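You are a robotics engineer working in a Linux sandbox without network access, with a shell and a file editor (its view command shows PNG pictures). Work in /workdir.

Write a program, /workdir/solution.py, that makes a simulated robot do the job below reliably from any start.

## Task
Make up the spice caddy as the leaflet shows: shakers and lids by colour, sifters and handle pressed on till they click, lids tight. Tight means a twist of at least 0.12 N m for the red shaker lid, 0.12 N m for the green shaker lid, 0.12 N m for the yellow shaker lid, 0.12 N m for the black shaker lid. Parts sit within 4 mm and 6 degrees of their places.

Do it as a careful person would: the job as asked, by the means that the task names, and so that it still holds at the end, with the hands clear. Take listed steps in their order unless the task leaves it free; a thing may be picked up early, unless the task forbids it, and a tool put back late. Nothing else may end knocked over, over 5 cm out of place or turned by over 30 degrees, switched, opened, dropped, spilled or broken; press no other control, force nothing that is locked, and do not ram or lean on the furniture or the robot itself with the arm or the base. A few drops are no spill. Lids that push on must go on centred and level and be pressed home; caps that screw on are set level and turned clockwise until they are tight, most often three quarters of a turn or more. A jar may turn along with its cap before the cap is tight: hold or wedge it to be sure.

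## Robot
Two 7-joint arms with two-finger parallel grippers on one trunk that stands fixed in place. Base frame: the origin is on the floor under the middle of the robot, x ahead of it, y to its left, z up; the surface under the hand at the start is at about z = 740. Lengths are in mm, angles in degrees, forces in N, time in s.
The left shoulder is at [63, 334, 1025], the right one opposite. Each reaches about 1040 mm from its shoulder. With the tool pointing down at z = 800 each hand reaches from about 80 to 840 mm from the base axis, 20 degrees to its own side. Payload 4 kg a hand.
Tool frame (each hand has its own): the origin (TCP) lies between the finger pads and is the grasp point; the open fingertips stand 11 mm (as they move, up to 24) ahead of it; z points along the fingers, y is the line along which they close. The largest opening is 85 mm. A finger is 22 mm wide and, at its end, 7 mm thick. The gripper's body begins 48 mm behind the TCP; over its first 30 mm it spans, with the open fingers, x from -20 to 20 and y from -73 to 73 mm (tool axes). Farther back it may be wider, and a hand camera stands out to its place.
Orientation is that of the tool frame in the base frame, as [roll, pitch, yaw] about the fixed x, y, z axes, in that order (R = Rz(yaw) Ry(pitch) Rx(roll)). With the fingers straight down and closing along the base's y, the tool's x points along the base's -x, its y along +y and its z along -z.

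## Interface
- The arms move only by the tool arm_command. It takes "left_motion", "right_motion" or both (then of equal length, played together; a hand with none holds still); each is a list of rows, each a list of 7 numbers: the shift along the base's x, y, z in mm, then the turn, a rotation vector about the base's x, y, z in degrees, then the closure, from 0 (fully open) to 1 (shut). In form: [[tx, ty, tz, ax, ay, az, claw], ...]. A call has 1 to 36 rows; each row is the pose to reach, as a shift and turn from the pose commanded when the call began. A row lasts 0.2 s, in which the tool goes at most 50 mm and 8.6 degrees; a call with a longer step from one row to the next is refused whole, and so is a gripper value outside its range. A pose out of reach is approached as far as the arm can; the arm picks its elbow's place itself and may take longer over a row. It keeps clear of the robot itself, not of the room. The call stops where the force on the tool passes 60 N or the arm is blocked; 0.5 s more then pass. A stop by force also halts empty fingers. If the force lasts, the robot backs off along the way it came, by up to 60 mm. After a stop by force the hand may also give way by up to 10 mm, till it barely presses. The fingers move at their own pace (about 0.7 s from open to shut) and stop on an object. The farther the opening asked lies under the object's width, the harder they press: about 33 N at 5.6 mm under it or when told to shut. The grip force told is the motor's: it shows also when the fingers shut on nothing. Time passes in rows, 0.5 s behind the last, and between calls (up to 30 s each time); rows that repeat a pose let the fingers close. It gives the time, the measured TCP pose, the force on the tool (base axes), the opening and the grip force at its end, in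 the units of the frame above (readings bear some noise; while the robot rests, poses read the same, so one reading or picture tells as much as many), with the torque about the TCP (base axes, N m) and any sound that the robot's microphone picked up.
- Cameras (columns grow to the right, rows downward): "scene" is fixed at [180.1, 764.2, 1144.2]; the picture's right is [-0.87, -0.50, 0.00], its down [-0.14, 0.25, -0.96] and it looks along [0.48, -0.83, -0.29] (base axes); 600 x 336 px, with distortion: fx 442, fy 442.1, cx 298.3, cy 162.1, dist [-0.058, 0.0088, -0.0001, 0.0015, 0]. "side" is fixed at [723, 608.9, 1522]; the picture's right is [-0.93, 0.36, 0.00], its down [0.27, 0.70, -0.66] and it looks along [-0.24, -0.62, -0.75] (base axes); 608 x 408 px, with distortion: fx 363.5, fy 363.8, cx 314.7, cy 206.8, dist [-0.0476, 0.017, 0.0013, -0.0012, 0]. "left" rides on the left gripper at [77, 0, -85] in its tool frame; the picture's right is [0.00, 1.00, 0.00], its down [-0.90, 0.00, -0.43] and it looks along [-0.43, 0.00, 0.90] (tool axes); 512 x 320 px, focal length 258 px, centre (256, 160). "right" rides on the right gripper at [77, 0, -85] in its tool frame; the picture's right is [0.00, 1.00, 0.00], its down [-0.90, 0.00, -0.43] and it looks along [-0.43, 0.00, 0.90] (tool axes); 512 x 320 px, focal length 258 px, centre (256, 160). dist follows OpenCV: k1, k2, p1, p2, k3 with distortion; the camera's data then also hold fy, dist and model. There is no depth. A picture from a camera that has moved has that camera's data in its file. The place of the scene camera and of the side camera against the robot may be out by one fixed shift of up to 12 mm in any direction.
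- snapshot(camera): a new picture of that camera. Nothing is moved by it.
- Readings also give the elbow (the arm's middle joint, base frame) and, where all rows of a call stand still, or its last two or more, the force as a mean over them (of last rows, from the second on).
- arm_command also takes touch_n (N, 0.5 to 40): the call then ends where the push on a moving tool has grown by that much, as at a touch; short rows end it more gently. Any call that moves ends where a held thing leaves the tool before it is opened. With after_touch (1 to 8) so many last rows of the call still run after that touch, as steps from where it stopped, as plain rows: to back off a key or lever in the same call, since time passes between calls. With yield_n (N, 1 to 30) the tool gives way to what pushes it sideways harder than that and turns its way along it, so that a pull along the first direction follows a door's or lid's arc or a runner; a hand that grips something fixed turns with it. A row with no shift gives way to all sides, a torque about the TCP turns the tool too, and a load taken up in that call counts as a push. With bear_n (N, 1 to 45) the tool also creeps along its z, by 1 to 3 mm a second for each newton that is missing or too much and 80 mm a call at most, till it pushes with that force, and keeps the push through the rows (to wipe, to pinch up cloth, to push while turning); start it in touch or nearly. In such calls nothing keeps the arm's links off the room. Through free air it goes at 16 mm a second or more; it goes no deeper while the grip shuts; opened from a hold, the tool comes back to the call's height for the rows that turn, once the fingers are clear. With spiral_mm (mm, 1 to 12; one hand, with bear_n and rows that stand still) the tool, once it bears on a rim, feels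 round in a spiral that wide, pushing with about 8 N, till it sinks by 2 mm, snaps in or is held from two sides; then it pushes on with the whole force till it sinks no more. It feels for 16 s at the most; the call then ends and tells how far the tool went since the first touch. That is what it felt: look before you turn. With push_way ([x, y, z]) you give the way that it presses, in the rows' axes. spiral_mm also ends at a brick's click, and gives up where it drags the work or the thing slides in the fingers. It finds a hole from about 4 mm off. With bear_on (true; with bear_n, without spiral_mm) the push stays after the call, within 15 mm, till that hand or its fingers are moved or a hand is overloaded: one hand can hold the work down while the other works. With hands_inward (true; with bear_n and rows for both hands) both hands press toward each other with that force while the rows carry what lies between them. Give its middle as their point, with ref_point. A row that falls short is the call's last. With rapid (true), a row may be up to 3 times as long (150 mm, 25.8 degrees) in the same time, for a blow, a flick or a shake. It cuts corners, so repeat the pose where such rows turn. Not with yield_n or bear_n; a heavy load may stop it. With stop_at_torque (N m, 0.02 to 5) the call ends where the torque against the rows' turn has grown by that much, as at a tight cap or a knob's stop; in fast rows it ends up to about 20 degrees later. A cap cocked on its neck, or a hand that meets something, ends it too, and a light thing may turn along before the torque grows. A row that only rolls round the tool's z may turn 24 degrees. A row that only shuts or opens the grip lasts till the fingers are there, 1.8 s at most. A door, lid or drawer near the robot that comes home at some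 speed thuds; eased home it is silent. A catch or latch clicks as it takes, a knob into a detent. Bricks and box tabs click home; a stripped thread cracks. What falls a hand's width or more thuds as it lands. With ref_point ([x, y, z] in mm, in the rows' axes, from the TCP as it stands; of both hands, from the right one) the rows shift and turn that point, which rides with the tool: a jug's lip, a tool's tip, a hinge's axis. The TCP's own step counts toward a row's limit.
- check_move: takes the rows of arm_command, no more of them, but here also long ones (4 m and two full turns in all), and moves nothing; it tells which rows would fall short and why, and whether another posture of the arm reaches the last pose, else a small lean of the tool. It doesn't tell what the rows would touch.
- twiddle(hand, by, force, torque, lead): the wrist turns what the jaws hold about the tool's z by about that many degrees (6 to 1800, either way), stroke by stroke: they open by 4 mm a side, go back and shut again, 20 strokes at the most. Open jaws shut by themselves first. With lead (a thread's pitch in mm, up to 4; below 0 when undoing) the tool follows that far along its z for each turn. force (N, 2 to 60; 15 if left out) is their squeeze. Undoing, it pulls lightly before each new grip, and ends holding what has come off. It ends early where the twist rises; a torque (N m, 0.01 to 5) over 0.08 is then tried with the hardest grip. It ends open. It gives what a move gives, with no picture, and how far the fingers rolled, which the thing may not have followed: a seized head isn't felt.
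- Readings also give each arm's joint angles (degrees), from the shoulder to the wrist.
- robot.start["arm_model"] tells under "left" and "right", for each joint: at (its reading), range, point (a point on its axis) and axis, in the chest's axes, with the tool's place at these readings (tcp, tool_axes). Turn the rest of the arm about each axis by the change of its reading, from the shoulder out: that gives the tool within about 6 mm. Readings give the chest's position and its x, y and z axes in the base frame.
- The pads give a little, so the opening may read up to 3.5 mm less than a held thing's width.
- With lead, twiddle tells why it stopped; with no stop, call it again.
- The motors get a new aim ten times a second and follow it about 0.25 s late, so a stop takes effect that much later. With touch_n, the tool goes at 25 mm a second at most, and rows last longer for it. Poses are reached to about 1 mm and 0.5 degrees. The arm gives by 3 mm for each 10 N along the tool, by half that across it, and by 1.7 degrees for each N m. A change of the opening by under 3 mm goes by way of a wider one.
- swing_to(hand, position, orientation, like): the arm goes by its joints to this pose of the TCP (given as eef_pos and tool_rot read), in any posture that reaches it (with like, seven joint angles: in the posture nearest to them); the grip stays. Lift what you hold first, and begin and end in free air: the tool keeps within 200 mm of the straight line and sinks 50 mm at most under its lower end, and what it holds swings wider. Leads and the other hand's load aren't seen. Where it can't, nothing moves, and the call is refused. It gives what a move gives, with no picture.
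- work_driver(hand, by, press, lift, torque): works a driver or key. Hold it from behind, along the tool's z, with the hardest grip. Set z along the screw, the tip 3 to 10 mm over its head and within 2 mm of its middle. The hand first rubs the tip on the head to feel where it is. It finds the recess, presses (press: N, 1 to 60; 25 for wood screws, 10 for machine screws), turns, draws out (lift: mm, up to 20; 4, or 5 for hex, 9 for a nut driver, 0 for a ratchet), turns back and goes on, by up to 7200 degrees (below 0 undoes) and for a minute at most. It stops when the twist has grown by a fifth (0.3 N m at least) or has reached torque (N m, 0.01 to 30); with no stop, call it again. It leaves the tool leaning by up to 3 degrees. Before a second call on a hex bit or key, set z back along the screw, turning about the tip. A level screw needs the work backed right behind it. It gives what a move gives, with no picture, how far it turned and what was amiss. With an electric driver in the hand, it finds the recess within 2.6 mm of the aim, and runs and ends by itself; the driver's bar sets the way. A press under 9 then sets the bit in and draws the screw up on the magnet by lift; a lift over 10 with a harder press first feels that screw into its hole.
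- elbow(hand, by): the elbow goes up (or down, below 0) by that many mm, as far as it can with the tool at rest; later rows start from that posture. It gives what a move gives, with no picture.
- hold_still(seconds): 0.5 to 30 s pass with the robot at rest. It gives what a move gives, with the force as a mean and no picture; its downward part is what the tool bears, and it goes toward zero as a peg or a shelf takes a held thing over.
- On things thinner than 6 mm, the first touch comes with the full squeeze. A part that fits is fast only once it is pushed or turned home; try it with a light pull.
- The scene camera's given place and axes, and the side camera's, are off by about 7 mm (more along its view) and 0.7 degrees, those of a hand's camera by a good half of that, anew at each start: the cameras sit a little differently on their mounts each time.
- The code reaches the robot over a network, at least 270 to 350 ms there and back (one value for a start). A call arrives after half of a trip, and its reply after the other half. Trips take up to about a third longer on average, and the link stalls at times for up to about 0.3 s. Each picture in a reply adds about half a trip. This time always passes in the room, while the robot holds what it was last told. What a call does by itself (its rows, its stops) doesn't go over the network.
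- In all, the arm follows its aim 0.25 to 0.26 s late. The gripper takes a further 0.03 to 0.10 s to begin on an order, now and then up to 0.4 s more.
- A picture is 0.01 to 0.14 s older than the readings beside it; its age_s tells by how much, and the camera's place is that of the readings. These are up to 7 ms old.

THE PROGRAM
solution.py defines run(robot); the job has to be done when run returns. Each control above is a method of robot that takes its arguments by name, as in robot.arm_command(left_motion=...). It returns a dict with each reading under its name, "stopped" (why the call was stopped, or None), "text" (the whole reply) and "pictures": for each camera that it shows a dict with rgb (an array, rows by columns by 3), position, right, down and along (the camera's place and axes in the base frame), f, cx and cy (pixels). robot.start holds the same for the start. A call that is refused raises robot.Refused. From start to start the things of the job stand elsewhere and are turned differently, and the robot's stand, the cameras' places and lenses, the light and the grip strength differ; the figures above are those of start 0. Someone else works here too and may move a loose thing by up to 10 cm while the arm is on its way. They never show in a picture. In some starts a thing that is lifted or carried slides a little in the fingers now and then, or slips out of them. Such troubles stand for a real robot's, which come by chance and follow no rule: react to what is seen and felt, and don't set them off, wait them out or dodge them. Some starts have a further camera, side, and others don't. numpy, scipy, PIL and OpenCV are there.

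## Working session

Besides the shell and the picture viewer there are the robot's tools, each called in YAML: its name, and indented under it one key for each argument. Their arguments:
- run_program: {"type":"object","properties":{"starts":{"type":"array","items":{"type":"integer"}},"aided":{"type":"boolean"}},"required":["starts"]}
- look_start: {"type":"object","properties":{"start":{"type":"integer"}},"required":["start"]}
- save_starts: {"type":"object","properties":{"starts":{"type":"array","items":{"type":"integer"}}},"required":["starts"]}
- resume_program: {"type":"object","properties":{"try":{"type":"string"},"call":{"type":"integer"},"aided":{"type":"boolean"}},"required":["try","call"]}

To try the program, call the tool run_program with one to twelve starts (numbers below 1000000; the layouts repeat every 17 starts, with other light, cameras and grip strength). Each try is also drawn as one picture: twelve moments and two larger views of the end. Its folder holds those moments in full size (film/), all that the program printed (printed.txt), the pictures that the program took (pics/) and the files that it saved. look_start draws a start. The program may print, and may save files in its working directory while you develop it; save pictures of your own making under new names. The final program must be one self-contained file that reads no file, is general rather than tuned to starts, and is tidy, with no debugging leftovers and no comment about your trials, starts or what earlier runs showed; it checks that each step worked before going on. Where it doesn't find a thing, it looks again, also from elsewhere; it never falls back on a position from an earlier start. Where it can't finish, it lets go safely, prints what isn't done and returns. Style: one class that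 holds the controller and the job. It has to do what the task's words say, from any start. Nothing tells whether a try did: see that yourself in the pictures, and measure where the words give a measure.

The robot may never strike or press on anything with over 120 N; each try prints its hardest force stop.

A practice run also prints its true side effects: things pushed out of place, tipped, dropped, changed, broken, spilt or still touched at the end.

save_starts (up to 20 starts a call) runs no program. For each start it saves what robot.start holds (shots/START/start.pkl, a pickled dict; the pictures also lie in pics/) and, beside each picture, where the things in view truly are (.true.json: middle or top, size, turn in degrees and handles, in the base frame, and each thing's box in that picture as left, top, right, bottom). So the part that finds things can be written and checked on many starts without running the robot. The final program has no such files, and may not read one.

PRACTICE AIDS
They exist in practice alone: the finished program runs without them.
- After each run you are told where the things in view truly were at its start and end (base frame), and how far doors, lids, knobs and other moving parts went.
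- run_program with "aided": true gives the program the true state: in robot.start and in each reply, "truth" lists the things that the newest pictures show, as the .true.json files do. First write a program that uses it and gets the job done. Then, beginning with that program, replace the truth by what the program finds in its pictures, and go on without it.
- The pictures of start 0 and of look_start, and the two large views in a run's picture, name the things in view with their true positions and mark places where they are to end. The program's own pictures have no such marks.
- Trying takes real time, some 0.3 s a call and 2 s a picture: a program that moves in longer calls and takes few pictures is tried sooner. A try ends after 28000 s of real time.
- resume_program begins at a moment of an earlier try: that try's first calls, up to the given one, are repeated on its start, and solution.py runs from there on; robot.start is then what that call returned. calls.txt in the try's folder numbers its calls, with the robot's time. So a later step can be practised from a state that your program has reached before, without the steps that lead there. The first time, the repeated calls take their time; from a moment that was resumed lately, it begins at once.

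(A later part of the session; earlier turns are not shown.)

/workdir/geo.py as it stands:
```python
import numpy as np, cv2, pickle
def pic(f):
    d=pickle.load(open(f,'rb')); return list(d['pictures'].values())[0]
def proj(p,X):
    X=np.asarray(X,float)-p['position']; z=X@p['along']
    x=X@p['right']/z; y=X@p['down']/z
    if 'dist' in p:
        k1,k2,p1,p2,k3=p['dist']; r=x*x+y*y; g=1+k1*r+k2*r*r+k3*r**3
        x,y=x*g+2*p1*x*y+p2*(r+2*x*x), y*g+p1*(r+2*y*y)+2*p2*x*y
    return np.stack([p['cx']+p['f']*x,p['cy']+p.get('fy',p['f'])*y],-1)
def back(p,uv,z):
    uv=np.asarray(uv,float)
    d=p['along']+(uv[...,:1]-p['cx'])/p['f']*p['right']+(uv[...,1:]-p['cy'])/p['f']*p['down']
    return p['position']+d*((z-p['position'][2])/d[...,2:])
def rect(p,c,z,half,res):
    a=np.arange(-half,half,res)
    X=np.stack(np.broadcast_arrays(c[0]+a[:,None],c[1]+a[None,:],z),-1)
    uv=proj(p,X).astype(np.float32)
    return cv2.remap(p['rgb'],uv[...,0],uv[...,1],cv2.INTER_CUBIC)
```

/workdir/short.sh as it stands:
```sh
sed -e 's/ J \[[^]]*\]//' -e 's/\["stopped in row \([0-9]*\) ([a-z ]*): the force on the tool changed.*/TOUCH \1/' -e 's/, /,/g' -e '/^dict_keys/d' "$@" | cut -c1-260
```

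View /workdir/v/a.png

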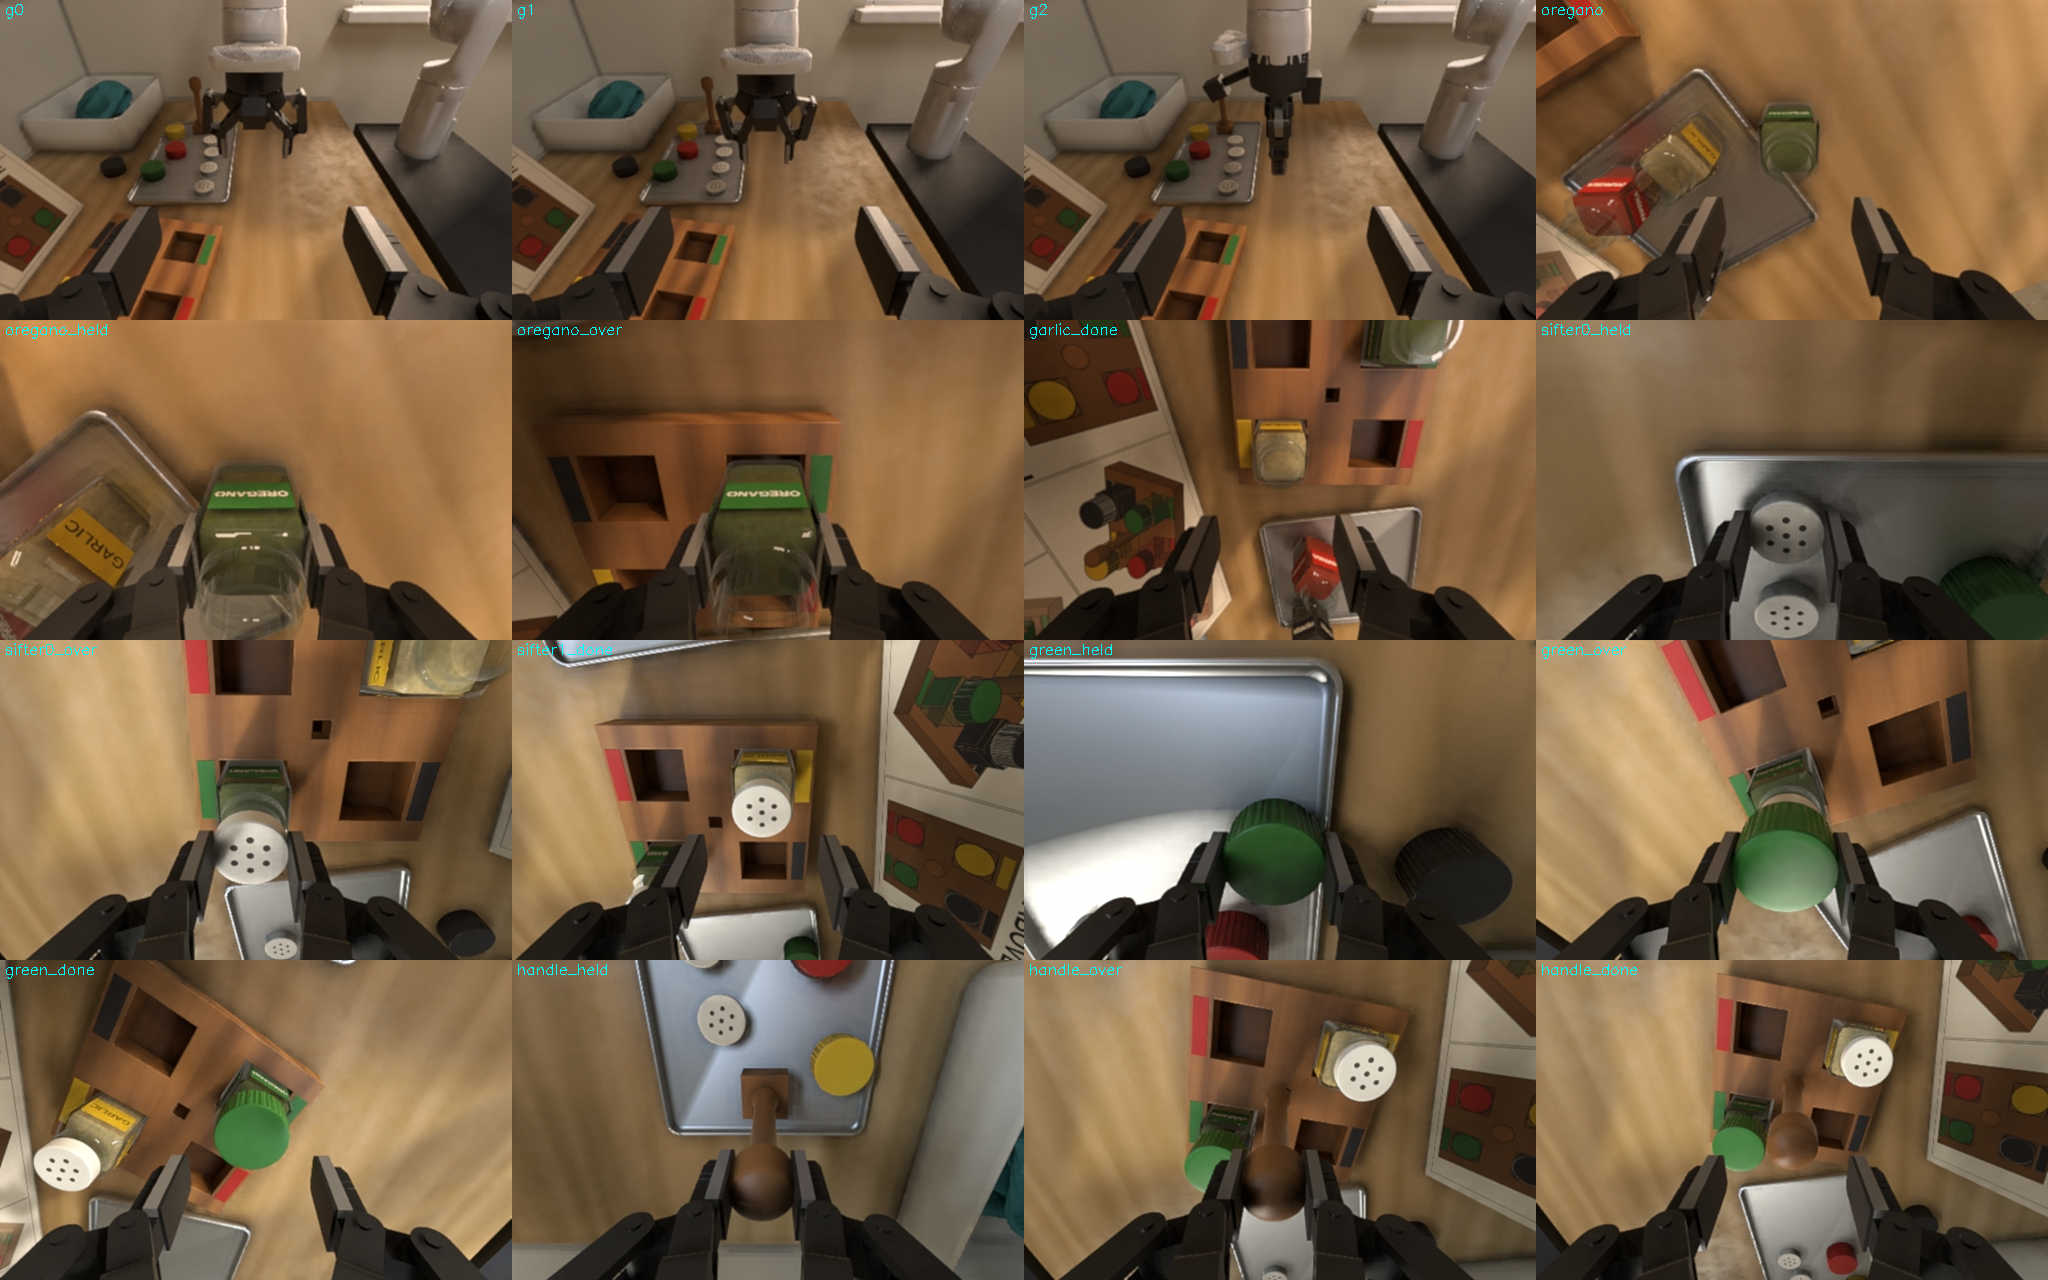

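```bash
cd /workdir; sh short.sh runs/005_start15/printed.txt | sed -n '53,62p'; python3 - <<'E'
from geo import *
ims=[]
for k in (0,1,2):
    f=f'runs/005_start15/g{k}.pkl'; p=pic(f); t=np.array(pickle.load(open(f,'rb'))['read']['right_eef_pos'])
    a=np.arange(-130,130,.5); b=np.arange(230,-40,-.5)
    X=t+np.stack(np.broadcast_arrays(a[None,:],0,b[:,None]),-1)
    uv=proj(p,X).astype(np.float32); im=cv2.remap(p['rgb'],uv[...,0],uv[...,1],cv2.INTER_CUBIC)
    im=np.clip((im/255.)**.6*255,0,255).astype(np.uint8)
    for x in range(-120,130,20): cv2.line(im,(2*(x+130),0),(2*(x+130),540),(0,255,0) if x==0 else (0,140,140),1); cv2.putText(im,str(x),(2*(x+130),535),0,.35,(255,255,0))
    for z in range(-20,230,20): cv2.line(im,(0,2*(230-z)),(520,2*(230-z)),(0,255,0) if z==0 else (0,140,140),1); cv2.putText(im,str(z),(0,2*(230-z)),0,.35,(255,255,0))
    ims.append(im)
cv2.imwrite('v/a.png',np.hstack(ims)[...,::-1])
E
```

```text
grip56 r 158.0 [657.3,49.1,855.0] [179.9,-0.3,81.2] F [-0.7,-0.5,0.5] T [-0.02,-0.01,0.0] w 57.0 0.1 
rows r 159.2 [659.1,48.7,897.9] [-179.9,0.0,80.9] F [-0.2,-1.2,0.7] T [-0.03,-0.01,0.0] w 57.0 0.0 
move r 166.3 [662.8,-225.4,772.7] [179.8,0.0,89.9] F [0.3,-0.6,-0.2] T [0.01,-0.02,0.04] w 57.0 0.1 
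grip0 r 168.0 [663.2,-224.4,773.5] [179.8,-0.1,89.9] F [-0.1,0.0,2.5] T [-0.01,-0.05,0.0] w 46.8 35.5 
move r 176.0 [551.4,-28.3,872.0] [-179.9,-0.1,60.3] F [0.0,-0.5,-0.1] T [0.03,0.03,0.03] w 46.8 35.4 
touch r 180.9 [550.9,-28.7,848.3] [-179.9,0.0,60.3] F [-0.7,0.6,1.0] T [-0.05,0.02,0.01] w 46.8 36.0 TOUCH 19
twiddle r 212.2 [550.9,-27.5,844.3] [179.9,0.6,-65.9] F [-0.3,-0.1,-0.8] T [-0.01,0.0,-0.01] w 68.6 0.0 ['fingers rolled: 336.0','strokes: 4','stopped: the twist at the wrist rose to the torque asked for']
twiddle r 224.5 [550.4,-26.2,844.5] [179.8,0.8,-74.7] F [0.1,0.5,-0.6] T [-0.01,-0.01,-0.01] w 69.5 0.0 ['fingers rolled: 2.0','strokes: 2','stopped: the twist at the wrist rose to the torque asked for']
grip60 r 225.7 [550.4,-26.2,844.5] [179.8,0.8,-74.7] F [0.1,-0.7,0.2] T [0.0,0.0,0.01] w 60.7 0.0 
rows r 226.9 [550.4,-27.6,895.3] [179.9,0.8,-74.7] F [-0.1,0.5,0.1] T [0.03,0.01,-0.01] w 60.4 0.0 
```

View /workdir/v/a.png

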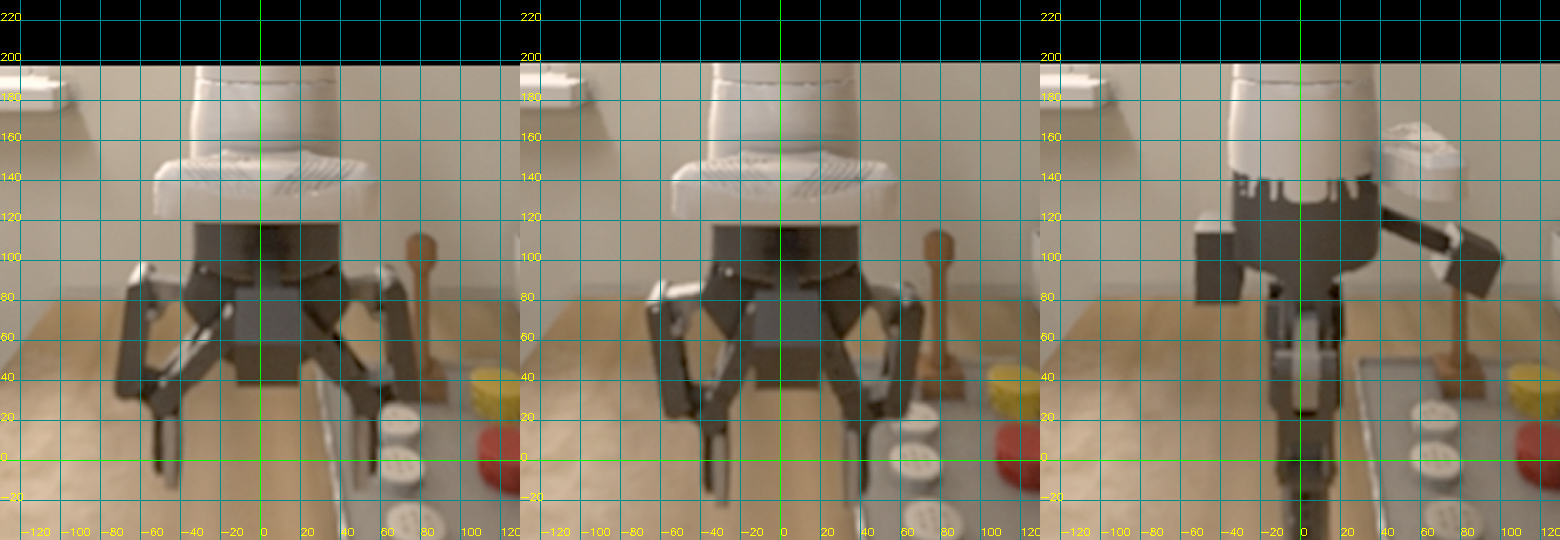

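```bash
cd /workdir; cat > collect.py <<'E'
import numpy as np, pickle, time
from scipy.spatial.transform import Rotation as Rot
UP=np.array([0,0,1.])
def unit(v): return np.asarray(v,float)/np.linalg.norm(v)
def turn(axis,deg): return Rot.from_rotvec(unit(axis)*deg,degrees=True).as_matrix()
def down(yaw, lean=0.0): return turn(UP,yaw)@turn([0,1,0],-lean)@np.diag([-1.,1,-1])
SH={'left':np.array([60,330,1025.]),'right':np.array([60,-330,1025.])}
def posture(h,p,R):
    w=p-309.5*R[:,2]-SH[h]; d=np.linalg.norm(w); a=w/d
    al=(420.8**2-314.5**2+d*d)/(2*d); e=a*al+unit(UP-a*a[2])*np.sqrt(max(420.8**2-al*al,0))
    f=unit(w-e); n=np.cross(f,R[:,2])
    return d,np.degrees(np.arccos(f@R[:,2])),np.degrees(np.arctan2(np.cross(n,-R[:,1])@R[:,2],-n@R[:,1]))
class C:
    def __init__(s, robot):
        s.r = robot; s.o = robot.start; s.w={'left':85,'right':85}; s.views=[]; s.T={}
        s.things=list(s.o['truth'])
    def pos(s,h): return np.array(s.o[h+'_eef_pos'],float)
    def rot(s,h): return Rot.from_euler('xyz', s.o[h+'_tool_rot'], degrees=True).as_matrix()
    def move(s,h,p,R=None,w=None):
        p0,R0=s.pos(h),s.rot(h); R=R0 if R is None else R; p=np.array(p,float)
        if w is not None: s.w[h]=w
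        ax=np.cross(R0[:,2],R[:,2]); ang=np.arctan2(np.linalg.norm(ax),R0[:,2]@R[:,2]); sw=ax/max(np.linalg.norm(ax),1e-9)*ang
        M=(Rot.from_rotvec(sw).as_matrix()@R0).T@R; tw=np.degrees(np.arctan2(M[1,0],M[0,0]))
        want=posture(h,p,R)[2]-posture(h,p0,R0)[2]; tw+=360*round((want-tw)/360)
        n=max(1,int(np.ceil(max(np.linalg.norm(p-p0)/45,np.hypot(tw,np.degrees(ang))/8.2))))
        rows=[[*map(float,(p-p0)*k/n),*map(float,Rot.from_matrix(Rot.from_rotvec(sw*k/n).as_matrix()@turn(R0[:,2],tw*k/n)).as_rotvec(degrees=True)),1-s.w[h]/85] for k in list(range(1,n+1))+[n]]
        if len(rows)>36:
            k=n//2; s.move(h,(p+p0)/2,Rot.from_rotvec(sw/2).as_matrix()@turn(R0[:,2],tw/2)@R0); return s.move(h,p,R)
        s.o=s.r.arm_command(**{h+'_motion':rows})
        e=np.linalg.norm(s.pos(h)-p)
        if e>3 or s.o['stopped']: print('MISS',h,p,e,s.o['stopped'],np.round(posture(h,p,R)),s.o[h+'_joint angles'])
    def snap(s,h,tag):
        o=s.r.snapshot(camera=h); p=dict(o['pictures'][h]); p.update(hand=h,tag=tag,tcp=s.pos(h),rot=s.rot(h),opening=s.o[h+'_grip_width'],truth=o['truth'],joints=s.o[h+'_joint angles'],elbow=s.o[h+'_elbow'])
        s.views.append(p)
        for t in o['truth']:
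            s.things=[u for u in s.things if not(u['name']==t['name'] and (t['name']!='white sifter' or np.hypot(*np.subtract(u['centre'],t['centre'])[:2])<20))]+[t]
    def over(s,h,target,z,yaw,lean=0,w=None):
        target=np.array(target,float); R=down(yaw,lean); p=target-R[:,2]*(z-target[2])
        for i in range(20):
            if posture(h,p,R)[0]<712 and (p-310*R[:,2])[0]<640 or posture(h,p,R)[0]<712 and (p-310*R[:,2])[2]<1255: break
            Q=turn(np.cross(target-SH[h],UP),3); R=Q@R; p=target+Q@(p-target)
        p[2]=max(p[2],z)
        if abs(posture(h,p,R)[2])>150: return False
        s.move(h,p,R,w); return True
def run(robot):
    c=C(robot); t0=time.time(); rng=np.random.default_rng(int(c.pos('left')[0]*10))
    c.o=robot.swing_to(hand='right',position=[420,-320,980],orientation=[180,0,90],like=[0,20,0,100,0,60,90])
    c.o=robot.swing_to(hand='left',position=[450,300,980],orientation=[180,0,-90],like=[0,20,0,100,0,60,90])
    for h,sg in (('left',1),('right',-1)):
        for y in ((40,200,360,500) if h=='left' else (40,190,340)):
            c.move(h,[600,sg*y,980],down(sg*90),85); c.snap(h,'survey')
        if h=='right': c.move(h,[600,-350,990],down(-90,22)); c.snap(h,'survey')
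        cad=[t for t in c.things if t['name']=='spice caddy'][0]['centre']
        for yaw,z,lean in [(50,930,0),(120,870,-15),(190,900,0),(260,870,0)]:
            if c.over(h,[cad[0],cad[1],774],z,sg*yaw,lean): c.snap(h,'caddy')
        c.move(h,c.pos(h)+[-30,0,50])
        th=[t for t in c.things if (t['name'].endswith('shaker') if h=='left' else t['name'].endswith((' lid','sifter','handle')))]
        hd=[t for t in c.things if t['name']=='caddy handle'][0]
        if h=='right':
            sif=[t for t in th if t['name']=='white sifter']; oth=[t for t in th if t['name'] in('red shaker lid','green shaker lid')]
            th=[sif[rng.integers(len(sif))],oth[rng.integers(2)]]+[t for t in th if t['name'] in ('black shaker lid','yellow shaker lid')]+[hd]
        for t in th:
            p=np.array(t['centre']); top=t['foot_top_z'][1]; p[:2]+=rng.normal(0,3,2)
            if h=='left':
                yaw=(t['yaw']-45)%90+45+rng.normal(0,4)
                c.over(h,p,875,yaw,w=62); c.snap(h,t['name'])
            else:
                yaw=-rng.uniform(50,120)
                if p[0]>cad[0]+90: yaw=-70
                near=hd['tilt']<30 and np.hypot(*(p-hd['centre'])[:2])<130
                c.move(h,[*c.pos(h)[:2],max(930,c.pos(h)[2])])
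                c.over(h,p,935,yaw,w=56)
                if not near: c.over(h,p,850 if t is hd else 815,yaw)
                c.snap(h,t['name'])
                if t is hd: c.move(h,[*c.pos(h)[:2],935]); c.over(h,p,935,yaw-70); c.snap(h,t['name'])
        c.move(h,[*c.pos(h)[:2],max(930,c.pos(h)[2])])
        c.move(h,[400,480 if h=='left' else -320,960],down(sg*90),85)
    pickle.dump(dict(views=c.views,things=c.things,start={k:v for k,v in robot.start.items()}),open('data.pkl','wb'))
    print('done',len(c.views),time.time()-t0)
E
cp collect.py solution.py
```

```text
(no output)
```

run_program:
  starts: [17,21,24]
  aided: true

```text
start 17: the program ran to its end; ended at 117 s after 68 calls; force stops 0; side effects: none; picture: runs/006_start17/film.png
truly, at the start (base frame, mm): spice caddy middle [655.0, -46.0, 757.0], turned -85.0 degrees; paprika shaker middle [687.0, 126.0, 788.0], turned -116.0 degrees; oregano shaker middle [604.0, 231.0, 788.0], turned -91.0 degrees; garlic shaker middle [507.0, 224.0, 784.0], turned 86.0 degrees; pepper shaker middle [713.0, 365.0, 784.0], turned -168.0 degrees; white sifter middle [467.0, -159.0, 745.0], turned 53.0 degrees; red shaker lid middle [685.0, -352.0, 756.0], turned 90.0 degrees; white sifter middle [504.0, -276.0, 745.0], turned 70.0 degrees; green shaker lid middle [685.0, -232.0, 756.0], turned 90.0 degrees; white sifter middle [600.0, -350.0, 749.0], turned 90.0 degrees; yellow shaker lid middle [685.0, -412.0, 756.0], turned 90.0 degrees; white sifter middle [600.0, -410.0, 749.0], turned 90.0 degrees; black shaker lid middle [685.0, -292.0, 756.0], turned 90.0 degrees; caddy handle middle [645.0, -465.0, 819.0], turned 90.0 degrees; lid tray middle [645.0, -350.0, 754.0],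 turned -90.0 degrees; shaker tray middle [654.0, 186.0, 746.0], turned -87.0 degrees
truly, at the end (base frame, mm): spice caddy middle [655.0, -46.0, 757.0], turned -85.0 degrees; paprika shaker middle [687.0, 126.0, 788.0], turned -116.0 degrees; oregano shaker middle [604.0, 231.0, 788.0], turned -91.0 degrees; garlic shaker middle [507.0, 224.0, 784.0], turned 86.0 degrees; pepper shaker middle [713.0, 365.0, 784.0], turned -168.0 degrees; white sifter middle [467.0, -159.0, 745.0], turned 53.0 degrees; red shaker lid middle [685.0, -352.0, 756.0], turned 90.0 degrees; white sifter middle [504.0, -276.0, 745.0], turned 70.0 degrees; green shaker lid middle [685.0, -232.0, 756.0], turned 90.0 degrees; white sifter middle [600.0, -350.0, 749.0], turned 90.0 degrees; yellow shaker lid middle [685.0, -412.0, 756.0], turned 90.0 degrees; white sifter middle [600.0, -410.0, 749.0], turned 90.0 degrees; black shaker lid middle [685.0, -292.0, 756.0], turned 90.0 degrees; caddy handle middle [645.0, -465.0, 819.0], turned 90.0 degrees; lid tray middle [645.0, -350.0, 754.0], turned -90.0 degrees; shaker tray middle [654.0, 186.0, 746.0], turned -87.0 degrees
MISS left [600. 200. 980.] 3.5185224171518326 None [615.  76.  76.] [11.8, 36.8, -3.5, 66.7, 2.2, 76.4, 75.0]
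MISS left [641.21528821 -37.28898885 930.        ] 4.765016541909537 None [689.  78.  98.] [28.7, 54.1, -11.4, 42.7, 9.7, 77.5, 93.3]
MISS left [642.57668584 -24.48218867 870.        ] 4.2305996804358434 None [630.  54.  37.] [26.9, 50.7, -0.8, 62.8, -9.3, 54.0, 37.3]
MISS right [ 600. -340.  980.] 3.797367509209533 None [601.  75. -91.] [-6.4, 34.9, -10.4, 70.5, 6.2, 75.2, 86.4]
MISS right [ 686.9324175  -233.57097093  815.        ] 3.0863854229244954 None [ 642.   65. -118.] [0.4, 57.6, -19.2, 59.3, 17.7, 65.6, 108.2]
done 26 103.71515488624573

start 21: the program ran to its end; ended at 122 s after 71 calls; force stops 0; side effects: none; picture: runs/006_start21/film.png
truly, at the start (base frame, mm): spice caddy middle [699.0, 66.0, 757.0], turned -90.0 degrees; paprika shaker middle [734.0, 328.0, 788.0], turned -51.0 degrees; oregano shaker middle [533.0, 410.0, 784.0], turned -129.0 degrees; garlic shaker middle [658.0, 294.0, 788.0], turned -84.0 degrees; pepper shaker middle [758.0, 417.0, 788.0], turned 94.0 degrees; white sifter middle [650.0, -80.0, 749.0], turned 90.0 degrees; red shaker lid middle [735.0, -202.0, 756.0], turned 90.0 degrees; white sifter middle [574.0, -108.0, 745.0], turned -74.0 degrees; green shaker lid middle [735.0, -82.0, 756.0], turned 90.0 degrees; white sifter middle [650.0, -200.0, 749.0], turned 90.0 degrees; yellow shaker lid middle [735.0, -262.0, 756.0], turned 90.0 degrees; white sifter middle [555.0, -203.0, 745.0], turned 107.0 degrees; black shaker lid middle [735.0, -142.0, 756.0], turned 90.0 degrees; caddy handle middle [779.0, -326.0, 764.0], turned -86.0 degrees; lid tray middle [695.0, -200.0, 754.0], turned -90.0 degrees
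truly, at the end (base frame, mm): spice caddy middle [699.0, 66.0, 757.0], turned -90.0 degrees; paprika shaker middle [734.0, 328.0, 788.0], turned -51.0 degrees; oregano shaker middle [533.0, 410.0, 784.0], turned -129.0 degrees; garlic shaker middle [658.0, 294.0, 788.0], turned -84.0 degrees; pepper shaker middle [758.0, 417.0, 788.0], turned 94.0 degrees; white sifter middle [650.0, -80.0, 749.0], turned 90.0 degrees; red shaker lid middle [735.0, -202.0, 756.0], turned 90.0 degrees; white sifter middle [574.0, -108.0, 745.0], turned -74.0 degrees; green shaker lid middle [735.0, -82.0, 756.0], turned 90.0 degrees; white sifter middle [650.0, -200.0, 749.0], turned 90.0 degrees; yellow shaker lid middle [735.0, -262.0, 756.0], turned 90.0 degrees; white sifter middle [555.0, -203.0, 745.0], turned 107.0 degrees; black shaker lid middle [735.0, -142.0, 756.0], turned 90.0 degrees; caddy handle middle [779.0, -326.0, 764.0], turned -86.0 degrees; lid tray middle [695.0, -200.0, 754.0], turned -90.0 degrees; shaker tray middle [702.0, 345.0, 746.0], turned -86.0 degrees
MISS right [724.28746091 -89.05657606 935.        ] 3.809386414342124 None [709.  84. -78.] [15.0, 59.6, -20.3, 31.2, 17.8, 84.9, 72.5]
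MISS right [ 736.54360236 -257.62653872  815.        ] 3.8110348568553727 None [688.  74. -76.] [1.1, 65.4, -16.3, 41.1, 15.6, 75.1, 70.4]
MISS right [ 737.6 -260.1  930. ] 4.451965857910434 None [715.  92. -76.] [3.0, 62.0, -16.3, 25.9, 14.6, 92.9, 72.5]
MISS right [ 730.31571933 -142.5229346   815.        ] 3.6824383635943962 None [ 703.   78. -102.] [10.5, 67.9, -19.8, 35.4, 18.8, 78.7, 96.0]
done 26 106.07844829559326

start 24: the program ran to its end; ended at 117 s after 68 calls; force stops 0; side effects: none; picture: runs/006_start24/film.png
truly, at the start (base frame, mm): spice caddy middle [728.0, -10.0, 757.0], turned 89.0 degrees; paprika shaker middle [753.0, 204.0, 788.0], turned 86.0 degrees; oregano shaker middle [678.0, 404.0, 784.0], turned 140.0 degrees; garlic shaker middle [647.0, 202.0, 788.0], turned -88.0 degrees; pepper shaker middle [852.0, 395.0, 784.0], turned 163.0 degrees; white sifter middle [533.0, -168.0, 745.0], turned -121.0 degrees; red shaker lid middle [744.0, -296.0, 756.0], turned 90.0 degrees; white sifter middle [659.0, -235.0, 749.0], turned 90.0 degrees; green shaker lid middle [744.0, -176.0, 756.0], turned 90.0 degrees; white sifter middle [551.0, -280.0, 745.0], turned 179.0 degrees; yellow shaker lid middle [744.0, -356.0, 756.0], turned 90.0 degrees; white sifter middle [549.0, -349.0, 745.0], turned 140.0 degrees; black shaker lid middle [744.0, -236.0, 756.0], turned 90.0 degrees; caddy handle middle [705.0, -410.0, 819.0], turned 90.0 degrees; lid tray middle [704.0, -295.0, 754.0], turned -90.0 degrees; shaker tray middle [695.0, 250.0, 746.0], turned -90.0 degrees
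truly, at the end (base frame, mm): spice caddy middle [728.0, -10.0, 757.0], turned 89.0 degrees; paprika shaker middle [753.0, 204.0, 788.0], turned 86.0 degrees; oregano shaker middle [678.0, 404.0, 784.0], turned 140.0 degrees; garlic shaker middle [647.0, 202.0, 788.0], turned -88.0 degrees; pepper shaker middle [852.0, 395.0, 784.0], turned 163.0 degrees; white sifter middle [533.0, -168.0, 745.0], turned -121.0 degrees; red shaker lid middle [744.0, -296.0, 756.0], turned 90.0 degrees; white sifter middle [659.0, -235.0, 749.0], turned 90.0 degrees; green shaker lid middle [744.0, -176.0, 756.0], turned 90.0 degrees; white sifter middle [551.0, -280.0, 745.0], turned 179.0 degrees; yellow shaker lid middle [744.0, -356.0, 756.0], turned 90.0 degrees; white sifter middle [549.0, -349.0, 745.0], turned 140.0 degrees; black shaker lid middle [744.0, -236.0, 756.0], turned 90.0 degrees; caddy handle middle [705.0, -410.0, 819.0], turned 90.0 degrees; lid tray middle [704.0, -295.0, 754.0], turned -90.0 degrees; shaker tray middle [695.0, 250.0, 746.0], turned -90.0 degrees
MISS left [600.  40. 980.] 3.283291031876378 None [668.  84.  62.] [26.7, 45.9, -4.5, 49.7, 3.5, 84.4, 60.0]
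MISS left [600. 200. 980.] 7.9158069708653045 None [615.  76.  76.] [10.8, 36.0, -3.6, 67.3, 2.0, 76.8, 75.5]
MISS left [600. 360. 980.] 3.6510272527057075 None [602.  75.  93.] [-5.2, 34.7, -3.6, 70.9, 2.1, 74.3, 91.8]
MISS left [706.25129721   1.06969903 930.        ] 4.245896549331436 None [709.  80. 103.] [24.8, 60.6, -9.7, 28.9, 8.7, 81.7, 100.6]
MISS left [827.20259816 389.51406316 875.        ] 4.361208978263817 None [705.  68. 111.] [-6.1, 64.6, -7.0, 31.1, 6.8, 69.3, 108.5]
MISS right [600. -40. 980.] 3.749666651850512 None [668.  84. -62.] [24.9, 46.7, -9.5, 48.5, 7.2, 85.4, 58.1]
MISS right [ 600. -190.  980.] 4.509988913511881 None [617.  77. -75.] [9.1, 36.9, -10.7, 66.6, 6.4, 76.9, 71.0]
MISS right [ 600. -340.  980.] 7.003570517957278 None [601.  75. -91.] [-7.2, 35.5, -10.3, 70.0, 6.3, 74.9, 87.0]
MISS right [705.99121332 -20.54313134 930.        ] 3.4636848879538946 None [ 700.   78. -104.] [20.8, 58.6, -19.1, 34.9, 17.2, 79.2, 98.1]
MISS right [715.57668584 -31.51781133 870.        ] 4.508037674706105 None [672.  63. -43.] [15.9, 57.3, -11.8, 49.1, 1.0, 62.2, 38.4]
MISS right [ 735.17168026 -295.61981486  935.        ] 4.0648988779960415 None [695.  83. -74.] [-1.2, 55.9, -14.6, 38.9, 12.4, 83.3, 68.8]
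MISS right [ 737.32640827 -239.93580391  935.        ] 3.602966604391231 None [ 702.   85. -111.] [1.6, 57.6, -21.0, 36.3, 18.0, 84.8, 104.8]
MISS right [ 746.61280746 -238.70098999  815.        ] 3.8661440395141837 None [ 700.   77. -111.] [2.8, 68.5, -19.6, 33.5, 18.5, 79.9, 104.9]
done 26 102.81493186950684
```

```bash
cd /workdir; sed -i 's/if e>3 or s.o/if e>12 or s.o/' collect.py; cp collect.py solution.py
```

```text
(no output)
```

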